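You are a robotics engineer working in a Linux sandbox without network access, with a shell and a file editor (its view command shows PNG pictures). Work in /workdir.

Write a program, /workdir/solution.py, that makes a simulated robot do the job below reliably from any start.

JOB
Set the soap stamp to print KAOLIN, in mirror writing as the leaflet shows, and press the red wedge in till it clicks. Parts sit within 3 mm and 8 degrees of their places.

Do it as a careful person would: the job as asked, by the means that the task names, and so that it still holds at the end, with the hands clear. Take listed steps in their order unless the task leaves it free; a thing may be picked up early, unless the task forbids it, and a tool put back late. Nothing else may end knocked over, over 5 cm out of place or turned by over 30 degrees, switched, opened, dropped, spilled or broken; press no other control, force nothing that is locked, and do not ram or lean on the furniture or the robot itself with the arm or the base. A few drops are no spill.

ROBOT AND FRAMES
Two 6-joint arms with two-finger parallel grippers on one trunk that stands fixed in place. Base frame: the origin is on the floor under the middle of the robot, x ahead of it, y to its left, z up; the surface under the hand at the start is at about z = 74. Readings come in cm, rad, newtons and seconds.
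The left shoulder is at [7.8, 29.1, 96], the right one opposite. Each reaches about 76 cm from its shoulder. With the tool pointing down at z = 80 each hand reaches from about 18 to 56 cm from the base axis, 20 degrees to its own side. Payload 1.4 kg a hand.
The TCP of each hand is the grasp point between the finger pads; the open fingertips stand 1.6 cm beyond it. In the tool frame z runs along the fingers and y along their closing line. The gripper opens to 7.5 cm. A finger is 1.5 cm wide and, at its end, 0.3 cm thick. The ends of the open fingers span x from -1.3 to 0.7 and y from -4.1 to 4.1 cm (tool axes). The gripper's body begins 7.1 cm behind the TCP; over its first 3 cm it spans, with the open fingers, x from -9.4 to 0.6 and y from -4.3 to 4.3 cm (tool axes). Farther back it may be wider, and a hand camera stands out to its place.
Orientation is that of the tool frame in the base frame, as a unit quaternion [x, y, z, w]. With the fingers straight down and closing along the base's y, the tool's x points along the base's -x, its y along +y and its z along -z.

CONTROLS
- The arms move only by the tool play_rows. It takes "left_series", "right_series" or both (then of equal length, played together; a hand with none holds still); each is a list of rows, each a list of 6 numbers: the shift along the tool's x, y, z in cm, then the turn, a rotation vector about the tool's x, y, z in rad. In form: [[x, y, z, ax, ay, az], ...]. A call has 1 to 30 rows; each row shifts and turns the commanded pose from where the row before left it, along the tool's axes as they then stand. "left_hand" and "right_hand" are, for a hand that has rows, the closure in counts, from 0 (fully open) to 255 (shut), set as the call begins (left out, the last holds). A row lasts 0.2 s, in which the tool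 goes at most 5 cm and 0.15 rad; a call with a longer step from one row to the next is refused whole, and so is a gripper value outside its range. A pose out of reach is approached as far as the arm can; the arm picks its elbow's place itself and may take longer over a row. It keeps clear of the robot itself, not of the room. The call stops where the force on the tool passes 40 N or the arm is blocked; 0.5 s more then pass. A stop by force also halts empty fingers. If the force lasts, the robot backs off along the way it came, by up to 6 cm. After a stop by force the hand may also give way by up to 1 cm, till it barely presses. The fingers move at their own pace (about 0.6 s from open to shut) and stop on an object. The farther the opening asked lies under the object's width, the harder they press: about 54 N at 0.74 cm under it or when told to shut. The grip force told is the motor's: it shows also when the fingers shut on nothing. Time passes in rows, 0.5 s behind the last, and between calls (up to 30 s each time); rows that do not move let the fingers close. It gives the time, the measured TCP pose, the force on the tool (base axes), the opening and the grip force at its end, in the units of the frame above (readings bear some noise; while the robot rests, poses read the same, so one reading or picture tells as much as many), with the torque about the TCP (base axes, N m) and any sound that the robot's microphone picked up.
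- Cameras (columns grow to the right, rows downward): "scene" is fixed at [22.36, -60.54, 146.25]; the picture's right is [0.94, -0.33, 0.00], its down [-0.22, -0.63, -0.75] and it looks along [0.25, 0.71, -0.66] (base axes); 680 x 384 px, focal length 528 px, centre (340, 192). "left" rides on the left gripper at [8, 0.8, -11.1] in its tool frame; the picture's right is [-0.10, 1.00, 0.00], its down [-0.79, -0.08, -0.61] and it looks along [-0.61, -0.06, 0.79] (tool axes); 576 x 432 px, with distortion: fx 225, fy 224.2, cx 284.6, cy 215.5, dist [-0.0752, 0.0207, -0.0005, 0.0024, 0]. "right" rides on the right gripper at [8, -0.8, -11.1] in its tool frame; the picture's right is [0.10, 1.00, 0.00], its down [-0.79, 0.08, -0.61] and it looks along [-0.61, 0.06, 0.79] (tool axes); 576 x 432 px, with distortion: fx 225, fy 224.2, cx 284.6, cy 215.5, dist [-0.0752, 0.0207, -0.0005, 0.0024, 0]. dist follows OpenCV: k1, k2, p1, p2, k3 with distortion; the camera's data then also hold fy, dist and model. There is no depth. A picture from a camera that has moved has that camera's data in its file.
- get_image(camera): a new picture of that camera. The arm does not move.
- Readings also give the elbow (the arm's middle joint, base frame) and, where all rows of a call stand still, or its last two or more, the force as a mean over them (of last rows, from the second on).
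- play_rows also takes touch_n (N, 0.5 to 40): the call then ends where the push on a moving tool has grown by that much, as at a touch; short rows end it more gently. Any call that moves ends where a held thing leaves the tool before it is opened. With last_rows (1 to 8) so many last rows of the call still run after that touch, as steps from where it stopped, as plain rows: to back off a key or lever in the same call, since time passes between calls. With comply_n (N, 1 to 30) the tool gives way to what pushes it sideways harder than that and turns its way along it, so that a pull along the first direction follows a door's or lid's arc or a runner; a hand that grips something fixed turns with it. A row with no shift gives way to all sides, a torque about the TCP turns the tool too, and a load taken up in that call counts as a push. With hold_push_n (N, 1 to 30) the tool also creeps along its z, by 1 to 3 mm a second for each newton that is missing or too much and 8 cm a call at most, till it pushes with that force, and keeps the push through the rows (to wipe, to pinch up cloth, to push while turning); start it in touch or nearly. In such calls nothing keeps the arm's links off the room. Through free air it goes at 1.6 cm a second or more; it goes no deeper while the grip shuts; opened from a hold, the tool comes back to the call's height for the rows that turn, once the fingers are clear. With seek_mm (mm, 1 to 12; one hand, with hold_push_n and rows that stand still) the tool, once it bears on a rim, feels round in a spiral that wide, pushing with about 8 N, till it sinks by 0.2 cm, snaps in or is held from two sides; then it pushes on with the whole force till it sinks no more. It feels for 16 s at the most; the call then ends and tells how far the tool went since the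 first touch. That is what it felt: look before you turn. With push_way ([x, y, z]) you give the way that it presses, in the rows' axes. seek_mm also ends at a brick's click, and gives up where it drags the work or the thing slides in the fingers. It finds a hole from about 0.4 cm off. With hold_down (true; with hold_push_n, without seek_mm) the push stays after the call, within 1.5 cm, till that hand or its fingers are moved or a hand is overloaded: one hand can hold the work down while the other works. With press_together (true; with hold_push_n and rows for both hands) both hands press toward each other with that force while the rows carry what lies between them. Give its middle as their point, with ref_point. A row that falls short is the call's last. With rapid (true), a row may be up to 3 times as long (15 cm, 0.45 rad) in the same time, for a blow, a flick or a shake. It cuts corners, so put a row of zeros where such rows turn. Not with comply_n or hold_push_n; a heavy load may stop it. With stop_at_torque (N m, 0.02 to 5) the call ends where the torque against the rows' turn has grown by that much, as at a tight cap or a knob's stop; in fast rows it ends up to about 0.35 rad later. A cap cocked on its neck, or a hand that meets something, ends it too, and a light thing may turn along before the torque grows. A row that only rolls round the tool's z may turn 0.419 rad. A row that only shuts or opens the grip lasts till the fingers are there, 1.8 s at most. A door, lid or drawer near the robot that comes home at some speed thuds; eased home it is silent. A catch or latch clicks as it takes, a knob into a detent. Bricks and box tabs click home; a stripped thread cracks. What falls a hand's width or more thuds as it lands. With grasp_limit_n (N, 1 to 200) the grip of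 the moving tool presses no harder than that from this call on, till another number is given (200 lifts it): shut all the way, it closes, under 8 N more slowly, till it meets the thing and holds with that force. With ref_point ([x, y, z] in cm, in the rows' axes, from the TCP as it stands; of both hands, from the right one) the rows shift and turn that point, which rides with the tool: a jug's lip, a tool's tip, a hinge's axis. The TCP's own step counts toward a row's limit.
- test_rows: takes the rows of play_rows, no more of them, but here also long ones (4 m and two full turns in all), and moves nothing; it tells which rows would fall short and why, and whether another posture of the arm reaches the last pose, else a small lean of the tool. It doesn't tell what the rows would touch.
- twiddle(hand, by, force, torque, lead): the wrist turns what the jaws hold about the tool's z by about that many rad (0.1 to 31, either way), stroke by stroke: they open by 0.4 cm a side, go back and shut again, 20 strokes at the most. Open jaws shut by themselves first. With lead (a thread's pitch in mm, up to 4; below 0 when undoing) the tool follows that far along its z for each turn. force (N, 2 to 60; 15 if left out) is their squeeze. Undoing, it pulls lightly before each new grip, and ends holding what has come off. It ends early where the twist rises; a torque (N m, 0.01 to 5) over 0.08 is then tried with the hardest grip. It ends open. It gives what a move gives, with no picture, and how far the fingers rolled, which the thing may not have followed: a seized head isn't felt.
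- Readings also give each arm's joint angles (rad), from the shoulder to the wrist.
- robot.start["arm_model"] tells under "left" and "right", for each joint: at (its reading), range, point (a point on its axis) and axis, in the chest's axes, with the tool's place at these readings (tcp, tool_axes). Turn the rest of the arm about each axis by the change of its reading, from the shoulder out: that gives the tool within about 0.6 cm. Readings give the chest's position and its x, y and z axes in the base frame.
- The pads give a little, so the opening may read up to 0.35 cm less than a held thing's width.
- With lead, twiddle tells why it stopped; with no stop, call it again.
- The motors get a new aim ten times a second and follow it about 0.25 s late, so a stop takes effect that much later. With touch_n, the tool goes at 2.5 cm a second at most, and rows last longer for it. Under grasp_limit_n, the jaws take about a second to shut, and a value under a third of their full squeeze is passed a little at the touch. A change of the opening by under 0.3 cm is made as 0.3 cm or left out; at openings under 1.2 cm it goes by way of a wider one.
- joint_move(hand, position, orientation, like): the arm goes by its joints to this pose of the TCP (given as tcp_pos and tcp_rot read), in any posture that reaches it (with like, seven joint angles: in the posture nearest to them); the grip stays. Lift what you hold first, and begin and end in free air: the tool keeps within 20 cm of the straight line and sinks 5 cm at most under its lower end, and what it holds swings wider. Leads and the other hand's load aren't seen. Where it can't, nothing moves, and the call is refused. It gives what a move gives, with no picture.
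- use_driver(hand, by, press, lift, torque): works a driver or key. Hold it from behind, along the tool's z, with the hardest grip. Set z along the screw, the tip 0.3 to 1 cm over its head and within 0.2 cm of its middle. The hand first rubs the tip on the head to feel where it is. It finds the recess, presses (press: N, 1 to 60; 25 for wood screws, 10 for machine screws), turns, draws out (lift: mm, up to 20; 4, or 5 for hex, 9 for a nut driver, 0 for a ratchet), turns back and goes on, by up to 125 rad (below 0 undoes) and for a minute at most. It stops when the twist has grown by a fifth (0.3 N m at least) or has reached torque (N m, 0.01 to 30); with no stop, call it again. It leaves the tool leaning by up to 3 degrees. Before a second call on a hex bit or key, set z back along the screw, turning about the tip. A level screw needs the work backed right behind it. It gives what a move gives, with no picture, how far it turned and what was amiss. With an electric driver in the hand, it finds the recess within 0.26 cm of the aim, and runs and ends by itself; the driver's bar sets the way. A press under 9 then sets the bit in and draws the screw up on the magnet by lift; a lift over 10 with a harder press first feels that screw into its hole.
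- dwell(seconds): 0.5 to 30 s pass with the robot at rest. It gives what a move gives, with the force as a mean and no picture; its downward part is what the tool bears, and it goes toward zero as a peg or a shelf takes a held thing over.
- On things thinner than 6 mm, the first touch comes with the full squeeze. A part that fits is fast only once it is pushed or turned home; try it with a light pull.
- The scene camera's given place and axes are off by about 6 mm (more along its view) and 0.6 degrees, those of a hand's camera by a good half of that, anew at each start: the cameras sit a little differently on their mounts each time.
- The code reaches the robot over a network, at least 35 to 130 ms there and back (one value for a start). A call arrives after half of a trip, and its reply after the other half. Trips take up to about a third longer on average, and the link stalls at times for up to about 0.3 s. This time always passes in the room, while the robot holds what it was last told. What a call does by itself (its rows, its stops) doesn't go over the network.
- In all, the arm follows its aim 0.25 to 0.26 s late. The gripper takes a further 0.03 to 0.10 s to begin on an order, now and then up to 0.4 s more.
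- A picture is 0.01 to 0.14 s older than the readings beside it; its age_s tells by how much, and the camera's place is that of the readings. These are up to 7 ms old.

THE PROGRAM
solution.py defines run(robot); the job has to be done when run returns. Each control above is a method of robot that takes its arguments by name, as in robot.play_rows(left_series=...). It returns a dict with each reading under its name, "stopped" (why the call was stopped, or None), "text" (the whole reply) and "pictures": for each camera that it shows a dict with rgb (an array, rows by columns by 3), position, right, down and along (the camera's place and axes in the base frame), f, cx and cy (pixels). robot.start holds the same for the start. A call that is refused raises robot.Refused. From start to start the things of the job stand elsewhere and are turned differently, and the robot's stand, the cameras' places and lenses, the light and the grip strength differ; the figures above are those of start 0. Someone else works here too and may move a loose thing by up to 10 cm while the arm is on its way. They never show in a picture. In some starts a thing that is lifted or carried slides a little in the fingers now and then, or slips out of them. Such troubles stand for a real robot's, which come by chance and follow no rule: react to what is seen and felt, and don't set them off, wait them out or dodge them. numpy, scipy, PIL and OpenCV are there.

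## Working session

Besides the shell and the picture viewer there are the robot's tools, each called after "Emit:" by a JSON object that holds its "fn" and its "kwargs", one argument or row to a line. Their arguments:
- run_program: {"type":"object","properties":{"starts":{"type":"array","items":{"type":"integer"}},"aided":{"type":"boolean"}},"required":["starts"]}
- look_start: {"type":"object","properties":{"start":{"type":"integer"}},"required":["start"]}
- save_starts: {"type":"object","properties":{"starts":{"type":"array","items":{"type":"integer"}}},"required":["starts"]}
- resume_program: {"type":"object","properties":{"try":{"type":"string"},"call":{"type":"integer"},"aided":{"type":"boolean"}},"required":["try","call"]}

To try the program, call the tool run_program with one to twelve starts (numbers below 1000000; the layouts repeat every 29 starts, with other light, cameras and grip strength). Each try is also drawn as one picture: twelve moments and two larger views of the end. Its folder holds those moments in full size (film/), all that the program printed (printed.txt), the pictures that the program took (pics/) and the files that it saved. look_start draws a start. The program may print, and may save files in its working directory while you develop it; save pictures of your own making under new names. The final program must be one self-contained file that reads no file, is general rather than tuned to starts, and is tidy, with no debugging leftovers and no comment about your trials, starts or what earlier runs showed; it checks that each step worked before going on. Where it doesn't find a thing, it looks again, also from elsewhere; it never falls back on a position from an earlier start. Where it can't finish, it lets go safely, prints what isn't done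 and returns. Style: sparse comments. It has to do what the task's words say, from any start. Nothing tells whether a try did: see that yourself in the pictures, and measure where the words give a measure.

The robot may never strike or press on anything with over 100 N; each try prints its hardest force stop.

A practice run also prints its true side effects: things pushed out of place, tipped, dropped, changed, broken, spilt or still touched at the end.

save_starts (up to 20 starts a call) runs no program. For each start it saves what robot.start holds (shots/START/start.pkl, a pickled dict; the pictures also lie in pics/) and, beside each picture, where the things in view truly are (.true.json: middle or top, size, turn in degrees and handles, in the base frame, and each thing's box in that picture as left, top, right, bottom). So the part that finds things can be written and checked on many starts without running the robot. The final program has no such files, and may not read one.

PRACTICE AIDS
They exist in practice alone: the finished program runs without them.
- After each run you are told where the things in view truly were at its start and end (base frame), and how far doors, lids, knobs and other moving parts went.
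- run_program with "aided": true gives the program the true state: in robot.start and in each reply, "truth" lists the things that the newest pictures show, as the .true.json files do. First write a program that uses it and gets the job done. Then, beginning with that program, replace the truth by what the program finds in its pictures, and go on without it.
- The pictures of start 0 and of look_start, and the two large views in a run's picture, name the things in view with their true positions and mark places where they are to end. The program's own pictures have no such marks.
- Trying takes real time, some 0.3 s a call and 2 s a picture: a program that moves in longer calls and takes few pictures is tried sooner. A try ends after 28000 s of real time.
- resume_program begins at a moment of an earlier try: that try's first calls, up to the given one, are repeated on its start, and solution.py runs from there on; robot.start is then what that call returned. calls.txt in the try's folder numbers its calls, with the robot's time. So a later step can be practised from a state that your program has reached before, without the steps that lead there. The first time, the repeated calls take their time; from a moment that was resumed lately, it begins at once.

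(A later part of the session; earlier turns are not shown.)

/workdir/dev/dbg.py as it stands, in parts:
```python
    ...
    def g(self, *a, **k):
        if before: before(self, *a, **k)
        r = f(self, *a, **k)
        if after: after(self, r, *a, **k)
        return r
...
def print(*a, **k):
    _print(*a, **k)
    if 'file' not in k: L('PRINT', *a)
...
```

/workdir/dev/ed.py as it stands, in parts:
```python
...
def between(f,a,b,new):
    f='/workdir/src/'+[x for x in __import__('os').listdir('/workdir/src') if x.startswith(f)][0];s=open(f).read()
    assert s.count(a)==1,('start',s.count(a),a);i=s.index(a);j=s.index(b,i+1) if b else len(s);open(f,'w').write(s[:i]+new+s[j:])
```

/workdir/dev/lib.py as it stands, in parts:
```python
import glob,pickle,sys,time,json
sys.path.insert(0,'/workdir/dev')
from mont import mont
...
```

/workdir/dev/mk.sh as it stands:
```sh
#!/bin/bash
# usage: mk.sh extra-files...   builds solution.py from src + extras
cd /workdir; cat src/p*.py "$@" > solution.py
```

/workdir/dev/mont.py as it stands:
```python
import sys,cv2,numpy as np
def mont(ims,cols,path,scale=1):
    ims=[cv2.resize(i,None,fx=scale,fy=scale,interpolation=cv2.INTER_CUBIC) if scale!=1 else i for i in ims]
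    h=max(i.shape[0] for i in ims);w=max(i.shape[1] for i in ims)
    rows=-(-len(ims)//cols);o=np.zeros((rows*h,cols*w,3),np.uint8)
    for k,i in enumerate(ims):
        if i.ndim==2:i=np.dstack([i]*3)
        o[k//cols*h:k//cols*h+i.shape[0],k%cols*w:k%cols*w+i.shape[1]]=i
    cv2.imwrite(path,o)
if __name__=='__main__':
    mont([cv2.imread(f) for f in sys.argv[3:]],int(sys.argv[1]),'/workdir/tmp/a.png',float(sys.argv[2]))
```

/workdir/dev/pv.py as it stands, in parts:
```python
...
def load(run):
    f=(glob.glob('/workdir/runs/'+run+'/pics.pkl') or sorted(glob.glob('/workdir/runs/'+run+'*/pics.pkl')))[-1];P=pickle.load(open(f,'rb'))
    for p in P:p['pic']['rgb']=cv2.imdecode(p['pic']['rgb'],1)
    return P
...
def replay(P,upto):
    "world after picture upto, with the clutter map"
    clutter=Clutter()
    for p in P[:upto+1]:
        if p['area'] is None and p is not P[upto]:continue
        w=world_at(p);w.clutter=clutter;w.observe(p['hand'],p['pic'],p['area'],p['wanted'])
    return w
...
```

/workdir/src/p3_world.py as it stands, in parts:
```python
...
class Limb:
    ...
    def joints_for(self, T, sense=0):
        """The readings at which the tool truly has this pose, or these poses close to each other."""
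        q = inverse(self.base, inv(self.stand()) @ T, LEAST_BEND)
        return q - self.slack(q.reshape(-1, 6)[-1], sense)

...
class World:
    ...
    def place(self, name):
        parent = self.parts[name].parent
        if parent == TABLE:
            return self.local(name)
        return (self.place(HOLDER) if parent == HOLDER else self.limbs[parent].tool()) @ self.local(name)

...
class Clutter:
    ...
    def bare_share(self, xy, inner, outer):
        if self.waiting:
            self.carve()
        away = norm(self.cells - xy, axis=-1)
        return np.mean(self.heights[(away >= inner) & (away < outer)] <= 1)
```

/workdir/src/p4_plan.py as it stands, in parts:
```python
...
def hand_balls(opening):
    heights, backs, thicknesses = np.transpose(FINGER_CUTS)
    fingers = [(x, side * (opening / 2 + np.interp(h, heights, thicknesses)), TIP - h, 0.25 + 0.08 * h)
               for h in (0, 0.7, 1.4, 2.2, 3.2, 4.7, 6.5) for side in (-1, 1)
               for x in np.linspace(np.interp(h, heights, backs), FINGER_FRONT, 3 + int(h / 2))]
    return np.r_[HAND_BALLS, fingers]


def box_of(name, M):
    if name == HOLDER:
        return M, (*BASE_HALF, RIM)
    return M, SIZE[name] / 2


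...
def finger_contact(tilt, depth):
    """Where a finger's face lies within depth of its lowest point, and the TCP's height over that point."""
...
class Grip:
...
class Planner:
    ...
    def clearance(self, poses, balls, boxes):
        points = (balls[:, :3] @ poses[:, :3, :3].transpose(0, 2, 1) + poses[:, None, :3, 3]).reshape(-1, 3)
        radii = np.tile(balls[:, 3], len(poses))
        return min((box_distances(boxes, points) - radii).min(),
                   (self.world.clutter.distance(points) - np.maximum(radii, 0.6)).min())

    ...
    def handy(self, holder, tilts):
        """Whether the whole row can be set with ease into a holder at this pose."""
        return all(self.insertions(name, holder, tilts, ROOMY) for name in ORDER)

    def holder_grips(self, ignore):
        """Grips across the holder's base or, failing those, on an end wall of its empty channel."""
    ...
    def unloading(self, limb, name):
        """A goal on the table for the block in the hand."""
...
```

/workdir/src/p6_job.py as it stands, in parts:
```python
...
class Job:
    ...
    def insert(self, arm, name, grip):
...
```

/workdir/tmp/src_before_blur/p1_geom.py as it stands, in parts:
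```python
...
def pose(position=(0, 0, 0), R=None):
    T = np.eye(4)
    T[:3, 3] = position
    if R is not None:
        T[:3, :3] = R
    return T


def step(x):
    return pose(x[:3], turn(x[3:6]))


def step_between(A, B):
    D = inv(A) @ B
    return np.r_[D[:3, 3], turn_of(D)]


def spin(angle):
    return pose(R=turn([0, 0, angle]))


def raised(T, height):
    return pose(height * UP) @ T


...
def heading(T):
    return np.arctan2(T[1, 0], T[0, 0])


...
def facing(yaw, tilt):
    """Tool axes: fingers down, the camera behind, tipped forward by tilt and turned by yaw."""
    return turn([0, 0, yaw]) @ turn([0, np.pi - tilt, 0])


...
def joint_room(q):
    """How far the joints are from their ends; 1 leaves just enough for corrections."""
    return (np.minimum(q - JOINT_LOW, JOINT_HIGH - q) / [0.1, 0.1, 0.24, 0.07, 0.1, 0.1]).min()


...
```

```bash
cd /workdir && cat src/p6_job.py
```

```text
# ---------------------------------------------------------------- the job

HOVER, GAP, SHOVE = RIM - FLOOR + 0.3, 0.65, 0.7
ASIDES = ((0, 0), (-0.15, 0), (-0.15, 0.18), (-0.15, -0.18), (-0.3, 0), (0.1, 0))
HOLDER_WEIGHT = 5.3
MOST_MOVES, MOST_SETBACKS, MOST_HOLDER_MOVES = 24, 10, 4


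class Job:
    def __init__(self, robot):
        self.robot = robot
        self.world = World(robot.start)
        self.planner = Planner(self.world)
        self.arms = {hand: Arm(robot, limb) for hand, limb in self.world.limbs.items()}
        self.busy, self.holder_moves = None, 0

    # ---- looking and travelling

    def look(self, arm, around=None, half=8.0, holder_wanted=False):
        picture = self.robot.get_image(camera=arm.hand)["pictures"][arm.hand]
        area = None if around is None else (np.array(around[:2]), np.broadcast_to(half, 2))
        return self.world.observe(arm.hand, picture, area, holder_wanted)

    def travel(self, arm, T):
        if self.planner.hemmed_in(arm.limb):
            arm.rise(3)
        waypoints = self.planner.route(arm.limb, arm.limb.joints_for(T))
        if waypoints is None:
            raise Setback("no clear way")
        arm.drive(waypoints, 3.5, pause=1)

    def arrive(self, arm, T, sense=1):
        self.travel(arm, raised(T, 1.5))
        arm.approach(T, sense=sense)

    def park(self):
        if self.busy:
            self.travel(self.busy, high_pose(self.busy.hand, *PARK))
            self.busy = None

    def take(self, hand):
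        if self.busy is not self.arms[hand]:
            self.park()
            self.busy = self.arms[hand]
        return self.busy

    def survey(self):
        for hand, arm in self.arms.items():
            self.world.observe(hand, self.robot.start["pictures"][hand], WORK_AREA, True)
            arm.regain(0)
            arm.drive([arm.limb.joints_for(high_pose(hand, *PARK))], 3.5)
        for hand, arm in self.arms.items():
            for entry in SURVEY:
                arm.drive([arm.limb.joints_for(high_pose(hand, *entry))], 3.5, pause=1)
                self.look(arm, *WORK_AREA, True)
            arm.drive([arm.limb.joints_for(high_pose(hand, *PARK))], 3.5)

    def inspect(self, xy, distance, bearing=None, half=12.0):
        """Looks at a place with whichever hand sees it best; tells which parts showed, or None if neither can."""
        loaded = [hand for hand in HANDS if self.world.on(hand)]
        views = {hand: self.planner.viewpoint(hand, np.array([*xy, TABLE_Z + 1.5]), distance, bearing)
                 for hand in loaded or HANDS}
        hand = max(views, key=lambda hand: views[hand][0] + (self.arms[hand] is self.busy))
        if views[hand][1] is None:
            return None
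        arm = self.take(hand)
        self.arrive(arm, views[hand][1])
        return self.look(arm, xy, half, True)

    def examine(self, name, xy):
        """Looks at a thing from three sides, to tell whether it is this part and how it lies."""
        world, sightings = self.world, []
        for bearing in (0, 1.7, -1.7):
            seen = self.inspect(xy, 19, bearing, 6.0)
            if seen is None:
                continue
            near = [other for other in seen if other != HOLDER and norm(world.place(other)[:2, 3] - xy) < 2]
            if set(near) - {WEDGE} or (near and name != WEDGE):
                return
            if not sightings:
                spots = [world.place(name)[:2, 3]] if name in world.parts else [s for s in world.spots if norm(s - xy) < 2]
                if not spots:
                    return
                xy = spots[0]
            sightings.append(world.sighting(self.busy.limb))
        if sightings and not world.see_fallen(name, xy, sightings) and name in world.parts:
            world.forget(name)

    def search(self, name):
        """Looks round where the part was last, then over the whole table."""
        world = self.world
        if name in world.parts:
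            return
        last = world.last_place.get(name, WORK_AREA[0])
        grid = sorted(product((32, 47, 60), (-16, 0, 16, 30)), key=lambda xy: norm(xy - last))
        examined = []
        for xy in [last] * (name in world.last_place) + [np.array(xy, float) for xy in grid]:
            self.inspect(xy, 30, half=16.0)
            if name == WEDGE and name in world.parts and name in world.last_place:
                self.examine(name, world.place(name)[:2, 3])
            for spot in sorted(world.strays(), key=lambda spot: norm(spot - xy)):
                if name in world.parts or name == HOLDER or norm(spot - xy) > 14:
                    break
                if all(norm(spot - old) > 2.5 for old in examined):
                    examined.append(spot)
                    self.examine(name, spot)
            if name in world.parts:
                return
        raise Lost(f"the {name} isn't to be found")

    # ---- handling

    def pick(self, name, grip):
        world, arm = self.world, self.take(grip.hand)
        planned = world.place(name)

        def target():
            return world.place(name) @ grip.tool

        def check(shown):
            if not shown:
                if name in world.parts:
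                    world.forget(name)
                raise Setback(f"the {name} isn't where it was")
            moved = step_between(planned, flipped_like(name, world.place(name), planned))
            if norm(moved[:3]) > 1.5 or norm(moved[3:]) > 0.2:
                raise Setback(f"the {name} has moved")

        arm.open_to(grip.width + OPEN_BY)
        self.arrive(arm, raised(target(), LOOK_RISE))
        check(name in self.look(arm, planned[:3, 3], 7.0) or world.track(arm.limb, name, TABLE if upright(planned) else HAND))
        for _ in range(4):
            arm.approach(raised(target(), 2.0))
            self.look(arm)
            check(world.track(arm.limb, name, HAND))
            miss = inv(target())[:3, :3] @ (arm.limb.tool() - raised(target(), 2.0))[:3, 3]
            if np.all(abs(miss) < (0.17, 0.3, 0.2)):
                break
        arm.line(raised(target(), 2.0), target())
        if arm.limb.tool()[2, 3] > target()[2, 3] + 0.5:
            raise Setback(f"the fingers met something over the {name}")
        arm.squeeze()
        if not SIZE[name].min() - 0.3 < arm.limb.opening < grip.width + 0.2:
            arm.open_to(grip.width + OPEN_BY)
            world.forget(name)
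            raise Setback(f"the fingers missed the {name}")
        world.attach(arm.limb, name)
        arm.rise(LOOK_RISE)
        return arm

    def has_slid(self, name, grip):
        held = self.world.local(name)
        slid = step_between(flipped_like(name, inv(grip.tool), held), held)
        return norm(slid[:3]) > 0.7 or norm(slid[3:]) > 0.25

    def release(self, arm, name, parent, width):
        self.world.detach(name, parent)
        arm.open_to(width + OPEN_BY)
        arm.rise(LOOK_RISE)

    def set_down(self, arm, name, grip):
        world = self.world

        def target():
            T = grip.goal @ grip.tool
            return raised(T, lowest(name, grip.goal) - lowest(name, T @ world.local(name)))

        self.arrive(arm, raised(target(), LOOK_RISE))
        self.look(arm, grip.goal[:3, 3])
        if self.has_slid(name, grip):
            raise Setback(f"the {name} has slid in the fingers")
        arm.approach(raised(target(), 1.5))
        arm.line(raised(target(), 1.5), raised(target(), -0.15))
        self.release(arm, name, TABLE, grip.width)

    def insert(self, arm, name, grip):
        world = self.world
        gap = world.row_excess(name) / 2 + 0.07 if name == WEDGE else world.row_excess(name) + GAP
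        hover, asides = HOVER + 0.3 * (name == WEDGE), list(ASIDES)
        arm.clicked = False

        def target(along, height):
            place = pose(np.add((along, 0, height), (*asides[0], 0))) @ slot(name)
            return world.place(HOLDER) @ place @ grip.goal @ inv(world.local(name))

        def miss():
            """How far the block's foot is from its place."""
            foot = apply(inv(world.place(HOLDER)) @ world.place(name), -SIZE[name][2] / 2 * UP)
            return foot - (slot(name)[0, 3], 0, FLOOR) - (*asides[0], 0)

        def look(in_view=False):
            seen = self.look(arm)
            if (in_view and name not in seen) or self.has_slid(name, grip):
                raise Setback(f"the {name} doesn't sit right in the fingers")
            for last in ORDER[:ORDER.index(name)][-1:] * (HOLDER in seen):
                world.see_seated(arm.limb, last)
            return HOLDER in seen

        sense = np.sign(arm.limb.joints_for(target(0, 0))[0] - arm.limb.joints_for(target(1, 0))[0])
        self.arrive(arm, target(gap, SLOT_RISE), sense)
        if not look(True):
            self.find_holder_again()
            self.arrive(arm, target(gap, SLOT_RISE), sense)
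            look()
        for slack in np.linspace(0.1, 0.2, 12):
            arm.approach(target(gap, hover), sense=sense)
            if not look() and world.holder_due:
                self.find_holder_again()
                self.arrive(arm, target(gap, SLOT_RISE), sense)
            elif abs(miss()[1]) < slack and abs(miss()[0] - gap) < slack + (0.05 if name == WEDGE else 0.12):
                arm.line(target(gap, hover), target(gap, 0.1))
                world.belief.loosen(HOLDER, NUDGED / 3)
                if miss()[2] < 0.55:
                    break
                asides.append(asides.pop(0))
        else:
            raise Setback(f"the {name} doesn't go into the channel")
        if name != WEDGE:
            arm.line(target(gap, 0.1), target(-SHOVE, max(miss()[2], 0.1)), 0.25)
            arm.lower_to(target(0, 0)[2, 3])
        self.leave_in_row(arm, name, grip)

    def leave_in_row(self, arm, name, grip):
        self.world.belief.loosen(HOLDER, NUDGED)
        self.release(arm, name, HOLDER, grip.width)

    def unseated(self, letters):
        """Which of these letters don't show in the row, from here or from above."""
        seen = self.look(self.busy)
        for bearing in (None, 0, 1.5, -1.5, "done"):
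            if HOLDER in seen:
                letters = [name for name in letters if not self.world.see_seated(self.busy.limb, name)]
            if not letters or bearing == "done":
                return letters
            seen = self.inspect(self.world.place(HOLDER)[:2, 3], 24, bearing) or ()

    def find_holder_again(self):
        """Looks at the holder from above; any plan is void if it has moved."""
        before = self.world.place(HOLDER)
        if HOLDER not in (self.inspect(before[:2, 3], 28) or ()):
            self.world.forget(HOLDER)
            raise Setback("the holder isn't where it was")
        moved = step_between(before, self.world.place(HOLDER))
        if norm(moved[:3]) > 1.5 or norm(moved[3:]) > 0.2:
            raise Setback("the holder has moved")

    def grip_at_holder(self, hand, tool, width, force):
        """Closes the fingers at this pose in the holder; tells whether they hold a thing of this width."""
        world, arm = self.world, self.take(hand)

        def target(height=0.0):
            return raised(world.place(HOLDER) @ tool, height)

        arm.open_to(width + OPEN_BY)
        self.arrive(arm, target(SLOT_RISE))
        if HOLDER not in self.look(arm):
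            self.find_holder_again()
            self.arrive(self.take(hand), target(SLOT_RISE))
        for _ in range(4):
            arm.approach(target(1.6))
            self.look(arm)
            if np.all(abs(step_between(target(1.6), arm.limb.tool())[:2]) < (0.2, 0.12)):
                break
        arm.line(target(1.6), target())
        if arm.limb.tool()[2, 3] > target(0.45)[2, 3]:
            raise Setback("the fingers met something at the holder")
        arm.squeeze(force)
        if abs(arm.limb.opening - width + 0.1) < 0.25:
            return True
        arm.open_to(width + OPEN_BY)
        return False

    def grip_in_row(self, name, force):
        """Takes hold of a part that stands in the channel."""
        world = self.world
        grip = best_of(self.planner.insertions(name, world.place(HOLDER)))
        if grip is None:
            raise Setback(f"the {name} can't be reached in the holder")
        tool = pose((world.excess(name), 0, 0.25)) @ slot(name) @ grip.tool
        if not self.grip_at_holder(grip.hand, tool, grip.width, force):
            world.forget(name)
            raise Setback(f"the {name} doesn't stand in the channel")
        return self.busy, grip

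    def move_holder(self):
        """Carries the holder to a handier place; tells whether there was a way to."""
        world = self.world
        grip = self.planner.carrying() if self.holder_moves < MOST_HOLDER_MOVES else None
        if grip is None:
            return False
        self.holder_moves += 1
        if not self.grip_at_holder(grip.hand, grip.tool, grip.width, 200):
            raise Setback("the fingers missed the holder")
        arm, A, B = self.busy, world.place(HOLDER) @ grip.tool, grip.goal @ grip.tool
        load = HOLDER_WEIGHT, apply(inv(grip.tool), RIM / 2 * UP)
        try:
            arm.line(A, raised(A, CARRY_RISE), load=load)
            arm.line(raised(A, CARRY_RISE), raised(B, CARRY_RISE), 0.8, load=load)
            arm.line(raised(B, CARRY_RISE), raised(B, 3), load=load)
            arm.line(raised(B, 3), B, 0.3)
        finally:
            if arm.command is None:
                arm.regain(0)
                arm.rise(B[2, 3] - arm.limb.tool()[2, 3] if arm.limb.opening > 0.3 else 0)
            world.put(HOLDER, TABLE, resting(HOLDER, arm.limb.tool() @ inv(grip.tool)), ON_TABLE)
            arm.open_to(grip.width + OPEN_BY)
            arm.rise(LOOK_RISE)
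        self.find_holder_again()
        return True

    def close_up(self, name):
        arm, grip = self.grip_in_row(name, GRIP_FORCE)
        T = arm.limb.tool(arm.goal, arm.lean[0])
        arm.line(T, pose(-(self.world.excess(name) + SHOVE) * self.world.place(HOLDER)[:3, 0]) @ T, 0.25)
        arm.lower_to(T[2, 3])
        self.leave_in_row(arm, name, grip)

    def set_part(self, name):
        world = self.world
        for wanted in (HOLDER, name):
            self.search(wanted)
        if world.parts[name].parent == TABLE:
            if not self.planner.handy(world.place(HOLDER), TILTS[:5]) and self.move_holder():
                return False
            grip, straight = self.planner.next_move(name)
            if grip is None:
                self.move_holder()
                raise Setback(f"the {name} can't be gripped")
            (self.insert if straight else self.set_down)(self.pick(name, grip), name, grip)
        elif name != WEDGE and self.unseated([name]):
            world.forget(name)
            raise Setback(f"the {name} isn't in the channel")
        elif world.excess(name) > (0.3 if name == ORDER[-2] else 0.7):
            self.close_up(name)
        else:
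            return True
        return False

    def lock(self):
        """Sets the wedge and pushes it home, held by its sides so that it can't tip."""
        if not self.set_part(WEDGE):
            return False
        if not self.busy.clicked:
            arm, grip = self.grip_in_row(WEDGE, 200)
            arm.press(grip.width + OPEN_BY)
            self.leave_in_row(arm, WEDGE, grip)
            if not arm.clicked:
                raise Setback("the wedge didn't click")
        return True

    def recover(self):
        """Gets the busy hand free and empty."""
        arm, world = self.busy, self.world
        if arm is None:
            return
        if arm.command is None:
            arm.regain(2.5)
        elif arm.limb.tool()[2, 3] < TABLE_Z + 6:
            arm.rise(3)
        for name in world.on(arm.hand):
            if arm.limb.opening < 0.7:
                world.forget(name)
                arm.open_to(4)
                continue
            grip = self.planner.unloading(arm.limb, name)
            if grip is None:
                raise Setback(f"the {name} can't be set down")
            self.set_down(arm, name, grip)

    def persist(self, step, *arguments):
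        """Repeats a step until it tells that it is done."""
        setbacks = 0
        for _ in range(MOST_MOVES):
            self.planner.whim = 0.15 * max(setbacks - 1, 0)
            try:
                self.recover()
                if step(*arguments):
                    return True
            except (Setback, self.robot.Refused) as trouble:
                print("Setback:", trouble)
                setbacks += 5 if isinstance(trouble, Lost) else 1
                if setbacks >= MOST_SETBACKS:
                    break
        return False

    def withdraw(self):
        self.park()
        return True

    def proofread(self):
        wrong = self.unseated(list(LETTERS))
        if wrong:
            print("Not done: these letters don't show in their places:", *wrong)
        else:
            print("Done: the stamp reads KAOLIN in mirror writing, and the wedge has clicked.")
        return True

    def run(self):
        self.survey()
        for k, name in enumerate(LETTERS):
            if not self.persist(self.set_part, name):
                print("Not done: the wedge, and the letters", *LETTERS[k:])
                break
        else:
            if self.persist(self.lock):
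                self.persist(self.proofread)
            else:
                print("Not done: the letters are set, but the wedge hasn't clicked.")
        if not self.persist(self.withdraw):
            print("Not done: a hand isn't clear.")


def run(robot):
    Job(robot).run()
```

```bash
cd /workdir && cat dev/dbg.py dev/pv.py dev/sm.py dev/res.py dev/ed.py dev/hist.py; cat tmp/x.py
```

```text
# ---- debugging harness
import pickle, time, traceback
np.set_printoptions(precision=2, suppress=True, linewidth=200)
LOGF = open('log.txt', 'w')
DBG = dict(truth={}, pics=[], n=0, t=0)
def L(*a):
    print('%5.0f' % DBG['t'], *a, file=LOGF, flush=True)
def short(n): return 'wedge' if 'wedge' in n else 'holder' if n == 'stamp holder' else n.split()[1].upper() if n.startswith('letter') else None
def wrapm(cls, name, before=None, after=None):
    f = getattr(cls, name)
    def g(self, *a, **k):
        if before: before(self, *a, **k)
        r = f(self, *a, **k)
        if after: after(self, r, *a, **k)
        return r
    setattr(cls, name, g)
class Spy:
    def __init__(s, r): s.r = r; s.start = r.start; s.Refused = r.Refused; s.note(r.start)
    def note(s, o):
        DBG['t'] = o.get('time_s', DBG['t'])
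        for t in o.get('truth') or []:
            if short(t['name']): DBG['truth'][short(t['name'])] = t
    def __getattr__(s, n):
        def f(**k):
            o = getattr(s.r, n)(**k); DBG['n'] += 1; s.note(o)
            DBG['F'] = max(DBG.get('F', 0), *[o.get(h + '_wrist_force', [0] * 3)[2] for h in HANDS])
            ex = [l for l in o.get('text', '').split('\n') if not l.startswith(('left_', 'right_', 'time', 'chest', 'truth')) and 'joints allow' not in l]
            if ex and n != 'get_image': L('  TEXT', DBG['n'], n, ex)
            return o
        return f
def trel(name):
    t, h = DBG['truth'].get(name), DBG['truth'].get(HOLDER)
    if not t or not h or name not in ORDER: return ''
    H = pose((*h['centre'][:2], 74)) @ spin(deg(h['yaw']))
    return 'TRUE %s yaw %.0f tilt %s' % (apply(inv(H), t['centre']) - slot(name)[:3, 3], (t['yaw'] - h['yaw'] + 90) % 180 - 90, t['tilt'])
def _snap(w, *a, **k):
    DBG['snap'] = dict(mean=w.belief.mean.copy(), cov=w.belief.covariance.astype(np.float64), index=dict(w.belief.index), parts={n: dict(vars(p)) for n, p in w.parts.items()},
        limbs={h: {k: (list(v) if k == 'blurs' else v) for k, v in vars(l).items() if k != 'belief'} for h, l in w.limbs.items()}, spots=list(w.spots), last=dict(w.last_place))
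def _obs(w, r, hand, picture, area=None, holder_wanted=False):
    k = len(DBG['pics']); limb = w.limbs[hand]
    exp = {n: w.expected(limb, n) for n in w.on(TABLE) + w.on(HOLDER) + w.on(hand) + [HOLDER] * (HOLDER in w.parts)}
    DBG['pics'].append(dict(hand=hand, pic={**picture, 'rgb': cv2.imencode('.png', picture['rgb'])[1]}, exp=exp, parents={n: p.parent for n, p in w.parts.items()}, opening=limb.opening, sense=limb.sense, area=area, wanted=holder_wanted, lens=limb.lens(), camera=limb.camera(), truth=dict(DBG['truth']), call=DBG['n'], snap=DBG['snap']))
    s = ''
    for n in w.on(hand):
        s += ' grip %s' % (w.belief[n] * [1, 1, 1, 57, 57, 57])[[0, 2, 4]]
        if HOLDER in r and n in ORDER:
            R = inv(w.place(HOLDER) @ slot(n)) @ w.place(n); R = flipped_like(n, R, np.eye(4))
            s += ' rel %s %s %s' % (R[:3, 3], np.degrees(turn_of(R)).round(), trel(n))
    L('  pic', k, hand[0], ''.join(sorted(n[0] for n in r)), ' '.join(DBG.pop('w', [])), s)
wrapm(World, 'observe', before=_snap, after=_obs)
def _w(w, r, limb, name, fit):
    if not r or name == HOLDER or w.parts[name].parent != TABLE or fit.cost > .15: DBG.setdefault('w', []).append('%s:%.2f%s' % (name[0], fit.cost, '' if r else '!'))
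wrapm(World, 'weigh', after=_w)
def _tr(w, r, limb, name, *a):
    L('  track', name, bool(r), ' '.join(DBG.pop('w', [])), *((w.belief[name][:3], trel(name)) if name in w.on(HOLDER) else ()))
wrapm(World, 'track', after=_tr)
wrapm(World, 'see_seated', after=lambda w, r, limb, name: L('  seated', name, bool(r), w.belief[name][:2], trel(name)))
def _err(a): return (forward(a.limb.base, a.limb.joints) - forward(a.limb.base, a.goal))[:3, 3]
wrapm(Arm, 'approach', after=lambda a, r, *x, **k: L('  approach', _err(a), 'bias', (a.bias * 1e3).round().astype(int)))
wrapm(Arm, 'line', after=lambda a, r, A, B, *x, **k: L('  line', (B - A)[:3, 3].round(1), 'err', _err(a), 'F', a.reply[a.hand + '_wrist_force']))
wrapm(Arm, 'squeeze', after=lambda a, r, *x: L('  squeeze', a.limb.opening, a.reply[a.hand + '_grasp_force']))
wrapm(Arm, 'press', after=lambda a, r, *x: L('  press', '%.0f' % DBG.get('F', 0), a.clicked, a.limb.tool()[:3, 3], a.reply[a.hand + '_wrist_force'], trel(WEDGE)))
def _mv(p, r, name):
    g = r[0]
    if g:
        T = p.world.place(name) @ g.tool
        L('PLAN', name, 'call', DBG['n'], 'straight' if r[1] else 'stage %s up %.1f>%.1f' % (g.goal[:2, 3], p.world.place(name)[2, 2], g.goal[2, 2]), g.hand, 'tilt %.0f' % np.degrees(np.arctan2(-T[2, 0], -T[2, 2])), 'merit %.1f' % g.merit, 'at', T[:2, 3], 'q', p.world.limbs[g.hand].joints_for(T))
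wrapm(Planner, 'next_move', after=_mv)
wrapm(Job, 'inspect', before=lambda j, xy, *a, **k: L(' inspect', xy, a))
def _fall(w, r, name, xy, sightings):
    t = DBG['truth'].get(name, {})
    L('  FALLEN', name, r, *((w.place(name)[:3, 3], 'z', w.place(name)[:3, 2], 'x', w.place(name)[:3, 0]) if r else ()), 'TRUE', t.get('centre'), t.get('yaw'), t.get('tilt'))
    DBG['pics'][-1]['fallen'] = (name, xy, len(sightings))
wrapm(World, 'see_fallen', after=_fall)
_print = print
def print(*a, **k):
    _print(*a, **k)
    if 'file' not in k: L('PRINT', *a)
_run = run
def run(robot):
    t = time.process_time()
    try:
        _run(Spy(robot))
    except Exception:
        print(traceback.format_exc()[-900:])
    pickle.dump(DBG['pics'], open('pics.pkl', 'wb'))
    print('calls', DBG['n'], 'pics', len(DBG['pics']), 'time', DBG['t'], 'cpu %.0f' % (time.process_time() - t))
from lib import *
def load(run):
    f=(glob.glob('/workdir/runs/'+run+'/pics.pkl') or sorted(glob.glob('/workdir/runs/'+run+'*/pics.pkl')))[-1];P=pickle.load(open(f,'rb'))
    for p in P:p['pic']['rgb']=cv2.imdecode(p['pic']['rgb'],1)
    return P
def draw(p,k,crop=None,z=1):
    v=View(p['pic']);im=cv2.resize(p['pic']['rgb'][...,::-1],None,fx=z,fy=z,interpolation=cv2.INTER_CUBIC)
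    for n,M in p['exp'].items():
        c=apply(M,outline(n))
        if c[:,2].min()<2:continue
        for u in (v.project(c)+.5)*z-.5:cv2.circle(im,tuple(np.round(np.clip(u,-9999,9999)).astype(int)),1,(0,255,0),-1)
    if crop:im=im[crop[1]*z:crop[3]*z,crop[0]*z:crop[2]*z].copy()
    cv2.putText(im,str(k),(3,20),0,.7,(255,255,0),2);return im
_ST=pickle.load(open('/workdir/shots/0/start.pkl','rb'))
def world_at(p):
    w=World(_ST);s=p['snap'];b=w.belief;b.mean,b.covariance,b.index=s['mean'].copy(),s['cov'].copy(),dict(s['index'])
    w.parts={n:Part(**d) for n,d in s['parts'].items()}
    for h,d in s['limbs'].items():vars(w.limbs[h]).update(d)
    w.spots,w.last_place=list(s['spots']),dict(s['last']);return w
def loud(least=0):
    up=Belief.update
    def upd(s,keys,residual,noise,*a,**k):
        i=np.concatenate([s.index[key] for key in keys]);mean=s.mean[i]
        def at(x):s.mean[i]=x;return residual()
        H,r=jacobian(at,mean),at(mean);S=H@s.covariance[np.ix_(i,i)]@H.T+noise;c=r@np.linalg.solve(S,r)
        if c>least:print('   ',[k for k in keys if isinstance(k,str)],'chi %.0f'%c,r,'sd',np.sqrt(np.diag(S)))
        return up(s,keys,residual,noise,*a,**k)
    Belief.update=upd
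def redo(p):
    w=world_at(p);return w,w.observe(p['hand'],p['pic'],p['area'],p['wanted'])
if __name__=='__main__':
    P=load(sys.argv[1]);ks=eval(sys.argv[2]);full=len(sys.argv)>3
    mont([draw(P[k],k) if full else draw(P[k],k,(185,90,385,270),2) for k in ks],min(len(ks),3 if full else 4),'tmp/a.png',.8)
def replay(P,upto):
    "world after picture upto, with the clutter map"
    clutter=Clutter()
    for p in P[:upto+1]:
        if p['area'] is None and p is not P[upto]:continue
        w=world_at(p);w.clutter=clutter;w.observe(p['hand'],p['pic'],p['area'],p['wanted'])
    return w
def cmap(w,z=4):
    c=w.clutter;c.distance(np.zeros((1,3)));h=(c.distances==0).sum(-1)
    im=cv2.applyColorMap(np.clip(h*12,0,255).astype(np.uint8),cv2.COLORMAP_JET)[::-1,::-1];im=cv2.resize(im,None,fx=z,fy=z,interpolation=0)
    px=lambda xy:(int((c.SHAPE[1]-1-(xy[1]-c.ORIGIN[1])+.5)*z),int((c.SHAPE[0]-1-(xy[0]-c.ORIGIN[0])+.5)*z))
    for n in w.on(TABLE):cv2.putText(im,n[0],(px(w.place(n)[:2,3])[0]-4,px(w.place(n)[:2,3])[1]+4),0,.4,(255,255,255),1)
    if HOLDER in w.parts:cv2.polylines(im,[np.array([px(p) for p in apply(w.place(HOLDER),outline(HOLDER)[:4])])],True,(255,255,255))
    for s in w.strays():cv2.circle(im,px(s),4,(255,0,255),1)
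    return im[:,60:-40]
import sys,glob,re
for d in sorted(glob.glob('/workdir/runs/'+sys.argv[1]+'*'),key=lambda d:int(d.split('start')[1])):
    L=open(d+'/log.txt').read().split('\n');o=[];last=''
    for i,l in enumerate(L):
        if 'PLAN' in l:
            w=l.split();o.append('%s%s%s%s'%(w[2][0],'>' if 'straight' in l else '~' if 'up 1.0' in l else '^',re.search('(left|right)',l)[0][0],re.search(r'tilt (\S+)',l)[1]))
        if 'FALLEN' in l:o.append('F'+l.split()[3][0])
        if 'left the tool' in l and 'TEXT' in l:o.append('[SLIP after '+L[i-1].split()[1]+' '+re.search(r'row \d+',l)[0]+']')
        elif 'PRINT' in l and 'left the tool' not in l:o.append('{%s:%s}'%(l.split()[0],l.split('PRINT')[1].replace('Setback: the ','').strip()[:34]))
        if ' press ' in l:o.append('P'+l.split()[2]+l.split()[3][0])
    print(d.split('start')[1],' '.join(o))

# ---- resume from a picture of an earlier try
def resumed(robot, run, k):
    P = pickle.load(open('/workdir/runs/%s/pics.pkl' % run, 'rb'))[:k + 1]
    start = pickle.load(open('/workdir/shots/0/start.pkl', 'rb'))
    now, robot.start = robot.start, start
    job = Job(robot); w = job.world; b = w.belief
    for p in P:
        if p['area'] is None and p is not P[-1]: continue
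        s = p['snap']; p['pic']['rgb'] = cv2.imdecode(p['pic']['rgb'], 1)
        b.mean, b.covariance, b.index = s['mean'].copy(), s['cov'].copy(), dict(s['index'])
        w.parts = {n: Part(**d) for n, d in s['parts'].items()}
        for h, d in s['limbs'].items(): vars(w.limbs[h]).update(d)
        w.spots, w.last_place = list(s['spots']), dict(s['last'])
        w.observe(p['hand'], p['pic'], p['area'], p['wanted'])
    o = robot.dwell(seconds=0.5)
    for a in job.arms.values():
        a.reply = o; a.limb.read(o); a.regain(0)
    job.busy = job.arms[p['hand']]
    return job
def _run(robot):
    TEST(resumed(robot, *RESUME))
def sub(f,a,b,n=1):
    f='/workdir/src/'+[x for x in __import__('os').listdir('/workdir/src') if x.startswith(f)][0];s=open(f).read()
    assert s.count(a)>=1,('missing',f,a[:60]);assert n!=1 or s.count(a)==1,('many',a[:60]);open(f,'w').write(s.replace(a,b))
def between(f,a,b,new):
    f='/workdir/src/'+[x for x in __import__('os').listdir('/workdir/src') if x.startswith(f)][0];s=open(f).read()
    assert s.count(a)==1,('start',s.count(a),a);i=s.index(a);j=s.index(b,i+1) if b else len(s);open(f,'w').write(s[:i]+new+s[j:])
import pickle,sys
P=pickle.load(open('/workdir/runs/%s/pics.pkl'%sys.argv[1],'rb'))
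last={}
for k,p in enumerate(P):
    for n,t in p['truth'].items():
        if len(sys.argv)>2 and n not in sys.argv[2:]: continue
        v=(t['centre'],t['yaw'],t['tilt'])
        if last.get(n)!=v: print(k,p['call'],n,v); last[n]=v
RESUME=('038_start73',64)
def TEST(job):
    def show(a,r,*x,**k):
        if a.limb.tool()[2,3]<80.3:
            H=job.world.place(HOLDER);T=inv(H)@a.limb.tool()
            print(T[:3,3],np.degrees(turn_of(T[:3,:3]@DBG.setdefault('R0',T[:3,:3]).T)).round(1),np.array(a.reply[a.hand+'_wrist_force'])@H[:3,:3],a.reply[a.hand+'_torque'],a.limb.opening,a.reply.get('heard'),trel(WEDGE))
    wrapm(Arm,'call',after=show)
    job.busy.clicked=False
    try:print(job.lock())
    except Setback as e:print(e)
```

```bash
cd /workdir && cat > tmp/e.py <<'EOF'
import sys;sys.path.insert(0,'/workdir/dev')
from ed import *
between('p4','    def holder_grips(self, ignore):','    def unloading(',
'''    def holder_grips(self, boxes, tilts, least_room):
        """Grips across the holder's base or, failing those, on an end wall of its empty channel."""
        M, grips = self.world.place(HOLDER), []
        holds = [(x, yaw, 2 * BASE_HALF[1], 0.9, FRAME_FOOT) for x in (-4.4, -2.2, 0, 2.2, 4.4) for yaw in (0, np.pi)]
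        if not self.world.on(HOLDER):
            middle, wall = (FRAME_HALF[0] + MOUTH_HALF[0]) / 2, FRAME_HALF[0] - MOUTH_HALF[0]
            holds += [(x * middle, y * np.pi / 2, wall, FLOOR + 0.1, RIM) for x, y in product((-1, 1), repeat=2)]
        for hand, (x, yaw, width, low, high), tilt in product(HANDS, holds, tilts):
            xs, tcp_height = finger_contact(tilt, round(high - low, 1))
            tool = pose((x, 0, 0)) @ spin(yaw) @ pose((-(xs.min() + xs.max()) / 2, 0, low + tcp_height), facing(0, tilt))
            merit = self.merit(hand, M @ tool, width + OPEN_BY, boxes[hand], CARRY_RISE, least_room)
            if merit > -np.inf and self.clearance((M @ tool)[None], HAND_BALLS, [box_of(HOLDER, M)]) > 0:
                grips.append(Grip(hand, tool, width, merit + width - abs(x) / 2 - 3 * tilt ** 2))
        return sorted(grips, key=lambda grip: -grip.merit)

    def carrying(self):
        """A grip and a goal that bring the holder, in a straight line, to a handy and open place."""
        world = self.world
        M = world.place(HOLDER)
        boxes = {hand: self.boxes(hand, [HOLDER] + world.on(HOLDER)) for hand in HANDS}
        body = np.array([(x, y, 1.3, 2.2) for x in np.linspace(-5.5, 5.5, 6) for y in (-1.5, 1.5)])
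        goals = [pose((x - M[0, 3], y - M[1, 3], 0)) @ M @ spin(yaw)
                 for x, y, yaw in product(range(33, 52, 3), range(-21, 31, 3), deg(np.arange(-60, 61, 20)))]

        def appeal(goal):
            room = self.clearance(goal[None], body, boxes[HANDS[0]][len(FIXED_BOXES):])
            way = step_between(M, goal)
            if room < 1.5 or norm(way[:3]) < 6 or world.clutter.bare_share(goal[:2, 3], 0, 7) < 1:
                return -np.inf
            return min(room, 5) - 0.15 * norm(way[:3]) - abs(way[5]) - 0.2 * norm((goal[:2, 3] - (40, 0)) * (1, 0.3))

        def passable(grip, goal):
            """Whether the way is roomy, or at least no tighter than its beginning."""
            def margins(path):
                return np.array([joint_room(world.limbs[grip.hand].joints_for(path)),
                                 self.clearance(path, hand_balls(round(grip.width, 1)), boxes[grip.hand]),
                                 self.clearance(path @ inv(grip.tool), body, boxes[grip.hand])])

            A, B = raised(M @ grip.tool, CARRY_RISE), raised(goal @ grip.tool, CARRY_RISE)
            path = np.array([A @ step(step_between(A, B) * share) for share in np.linspace(0, 1, 15)])
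            return (self.merit(grip.hand, goal @ grip.tool, grip.width + OPEN_BY, boxes[grip.hand], CARRY_RISE) > -np.inf
                    and np.all(margins(path) > np.minimum((TIGHT, 0, 0.5), margins(path[:1]) - 0.1)))

        appeals = [appeal(goal) for goal in goals]
        ranked = [goals[k] for k in np.argsort(appeals)[::-1] if appeals[k] > -np.inf]
        for ease in ((TILTS, TIGHT), (np.r_[TILTS[-2], FAR_TILTS], STRETCHED)):
            grips = self.holder_grips(boxes, *ease)[:6]
            for grip, goal in (*product(grips, ranked[:40]), *product(grips, ranked[40:400:3])):
                if passable(grip, goal) and self.handy(goal, TILTS[1:4]):
                    return Grip(grip.hand, grip.tool, grip.width, 0, goal)

''')
EOF
python3 tmp/e.py && dev/mk.sh dev/dbg.py && cat dev/lib.py && cat > tmp/t.py <<'EOF'
import sys;sys.path.insert(0,'/workdir/dev')
from pv import *
import time
P=load('040_start99');w=replay(P,len(P)-1);pl=Planner(w)
t=time.time();g=pl.carrying();print(time.time()-t)
if g:
    T=w.place(HOLDER)@g.tool
    print(g.hand,g.width,g.tool[:3,3],np.degrees(np.arctan2(-T[2,0],-T[2,2])),g.goal[:2,3],np.degrees(heading(g.goal)),w.place(HOLDER)[:2,3],np.degrees(heading(w.place(HOLDER))))
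EOF
python3 tmp/t.py
```

```text
import glob,pickle,sys,time,json
sys.path.insert(0,'/workdir/dev')
from mont import mont
for _f in sorted(glob.glob('/workdir/src/p*.py')): exec(compile(open(_f).read(),_f,'exec'))
np.set_printoptions(precision=3,suppress=True,linewidth=170)
def short(n): return 'wedge' if 'wedge' in n else 'holder' if n=='stamp holder' else n.split()[1].upper() if n.startswith('letter') else None
def truth_poses(tr):
    o={}
    for t in tr or []:
        n=short(t['name'])
        if n:o[n]=pose([*t['centre'][:2],74 if n=='holder' else 74+SIZE[n][2]/2])@spin(deg(t['yaw']))
    return o
def show(im): return np.clip(im*np.array([185,155,110.]),0,255).astype(np.uint8)[...,::-1]
def pics(pat):
    for f in sorted(glob.glob('/workdir/runs/'+pat+'/log.pkl')):
        for i,l in enumerate(pickle.load(open(f,'rb'))['pics']):
            if l['cam']!='scene': l['run']=f.split('/')[-2];l['i']=i;yield l
def tcp(st,h): return pose(st[h+'_tcp_pos'],Rotation.from_quat(st[h+'_tcp_rot']).as_matrix())
def starts():
    for k in range(29): yield k,pickle.load(open(f'/workdir/shots/{k}/start.pkl','rb'))
def mask_hand(v,T,w):
    M=inv(v.read_pose)@T
    for s in(-1,1):
        for p in finger_pieces(w,s): v.cover(v.hidden,apply(M,p),4)
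    v.hidden[int(v.centre[1])+45:,90:490]=1
0.5113799571990967
left 0.6600000000000001 [-5.17  -0.729  4.347] 43.985131083629064 [42.  3.] -98.48271556739246 [63.638 -1.025] -98.48271556739246
```

```bash
cd /workdir && grep -n "pic\|PRINT\|PLAN" runs/040_start95/log.txt | sed -n 20,60p | cut -c1-170; python3 dev/pv.py 040_start95 '[25,27,28,29,31,33,35,37]'
```

```text
39:  121   pic 17 r I I:0.06  grip [-0.01  0.    0.51]
43:  132 PLAN I call 58 straight left tilt 20 merit 6.7 at [42.54 -4.99] q [-0.75  0.98  1.24  0.57  0.06  0.2 ]
45:  145   pic 18 l Ih h:0.00 
47:  149   pic 19 l h h:0.00 
53:  165   pic 20 l Ih I:0.06 h:0.14  grip [-0.03 -0.03 -0.3 ] rel [0.55 0.16 3.56] [0. 0. 0.] TRUE [0.68 0.12 3.6 ] yaw 0 tilt 0
56:  169   pic 21 l Ih I:0.07 h:0.07  grip [-0.04 -0.04 -1.15] rel [ 0.52 -0.02  1.19] [-0.  1. -0.] TRUE [ 0.66 -0.02  1.2 ] yaw 0 tilt 1
61:  176   pic 22 l h h:0.12 
63:  176 PLAN L call 78 straight left tilt 20 merit 6.3 at [ 33.06 -11.88] q [-1.01  1.01  1.17  0.75 -0.26 -0.84]
65:  184   pic 23 l Lh h:0.07 
67:  188   pic 24 l h h:0.09 
73:  208   pic 25 l L L:0.07 h:0.03! h:0.03! h:0.03!  grip [-0.03  0.01  0.26]
77:  219   pic 26 l KLTh L:0.06 h:0.00  grip [-0.03  0.01 -0.03] rel [ 2.99 -3.5  11.18] [-6.  6. 97.] TRUE [ 2.92 -3.79 11.4 ] yaw -84 tilt 8
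79:  229   pic 27 l L L:0.06 h:0.03! h:0.03! h:0.03!  grip [-0.04  0.02  0.09]
81:  233   pic 28 l Lh L:0.09 h:0.27  grip [-0.05  0.03  0.09] rel [ 0.75 -0.23  1.24] [ 0. -0. -0.] TRUE [ 0.44 -0.14  1.3 ] yaw -1 tilt 0
84:  238   pic 29 l L L:0.10  grip [-0.04  0.05  0.42]
88:  249   pic 30 l KLTh L:0.06 h:0.00  grip [-0.05  0.03  0.06] rel [ 2.9  -3.54 10.99] [-7.  6. 97.] TRUE [ 2.84 -3.86 11.2 ] yaw -84 tilt 8
91:  263   pic 31 l L L:0.10  grip [-0.05  0.03 -0.02]
95:  275   pic 32 l KLTh L:0.06 h:0.00  grip [-0.05  0.03 -0.19] rel [ 3.07 -3.6  11.04] [-6.  6. 97.] TRUE [ 2.98 -3.87 11.2 ] yaw -84 tilt 8
98:  288   pic 33 l L L:0.10  grip [-0.05  0.04  0.01]
102:  300   pic 34 l KLTh L:0.06 h:0.00  grip [-0.05  0.04 -0.15] rel [ 2.99 -3.65 10.99] [-6.  6. 97.] TRUE [ 2.96 -4.01 11.2 ] yaw -84 tilt 8
105:  313   pic 35 l Lh L:0.10 h:0.30  grip [-0.05  0.04 -0.05] rel [ 0.63 -0.21  1.15] [-0.  0. -0.] TRUE [ 0.3  -0.13  1.3 ] yaw 0 tilt 1
108:  317   pic 36 l L L:0.10  grip [-0.04  0.06  0.47]
112:  329   pic 37 l KLTh L:0.06 h:0.00  grip [-0.04  0.04  0.02] rel [ 2.97 -3.56 11.08] [-7.  6. 96.] TRUE [ 2.92 -3.79 11.3 ] yaw -84 tilt 8
115:  342   pic 38 l L L:0.10  grip [-0.04  0.05  0.38]
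119:  354   pic 39 l KLTh L:0.06 h:0.00  grip [-0.04  0.04  0.09] rel [ 2.99 -3.68 11.04] [-7.  6. 97.] TRUE [ 2.96 -4.01 11.2 ] yaw -84 tilt 8
122:  367   pic 40 l L L:0.10  grip [-0.05  0.05  0.11]
126:  379   pic 41 l KLTh L:0.06 h:0.00  grip [-0.04  0.04 -0.12] rel [ 2.95 -3.71 10.98] [-6.  6. 97.] TRUE [ 2.9  -3.94 11.2 ] yaw -84 tilt 8
129:  392   pic 42 l L L:0.10  grip [-0.03  0.07  0.72]
133:  403   pic 43 l KLTh L:0.06 h:0.00  grip [-0.04  0.05  0.22] rel [ 3.05 -3.74 11.04] [-7.  6. 97.] TRUE [ 2.96 -4.01 11.2 ] yaw -84 tilt 8
136:  417   pic 44 l L L:0.09  grip [-0.05  0.04  0.14]
140:  428   pic 45 l KLTh L:0.06 h:0.01  grip [-0.04  0.04 -0.07] rel [ 2.96 -3.82 11.02] [-7.  6. 97.] TRUE [ 2.88 -4.08 11.2 ] yaw -84 tilt 9
143:  442   pic 46 l L L:0.10  grip [-0.03  0.06  0.51]
147:  453   pic 47 l KLTh L:0.06 h:0.00  grip [-0.03  0.04  0.11] rel [ 3.   -3.79 10.97] [-7.  6. 97.] TRUE [ 2.96 -4.01 11.2 ] yaw -84 tilt 8
150:  467   pic 48 l L L:0.09  grip [-0.01  0.06  0.98]
154:  478   pic 49 l KLTh L:0.06 h:0.00  grip [-0.02  0.03  0.38] rel [ 2.9  -3.66 10.99] [-7.  7. 97.] TRUE [ 2.9  -3.94 11.2 ] yaw -84 tilt 8
156:  488 PRINT Setback: the L doesn't go into the channel
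158:  502   pic 50 l KLh L:0.04 h:0.06  grip [-0.01  0.02  0.11] rel [ 6.63 -6.78  2.22] [  -0.   -0. -180.] TRUE [ 6.74 -6.9   2.3 ] yaw 0 tilt 0
162:  512 PLAN L call 190 straight left tilt 10 merit 7.3 at [37.54  6.85] q [-0.66  0.71  1.72  0.71  0.19  1.65]
164:  526   pic 51 l Lh h:0.00 
166:  531   pic 52 l h h:0.00 
172:  551   pic 53 l Lh L:0.06 h:0.07  grip [-0.02 -0.02  0.46] rel [ 0.62 -0.3   3.52] [-1. -1. -0.] TRUE [ 0.71 -0.32  3.6 ] yaw 0 tilt 2
```

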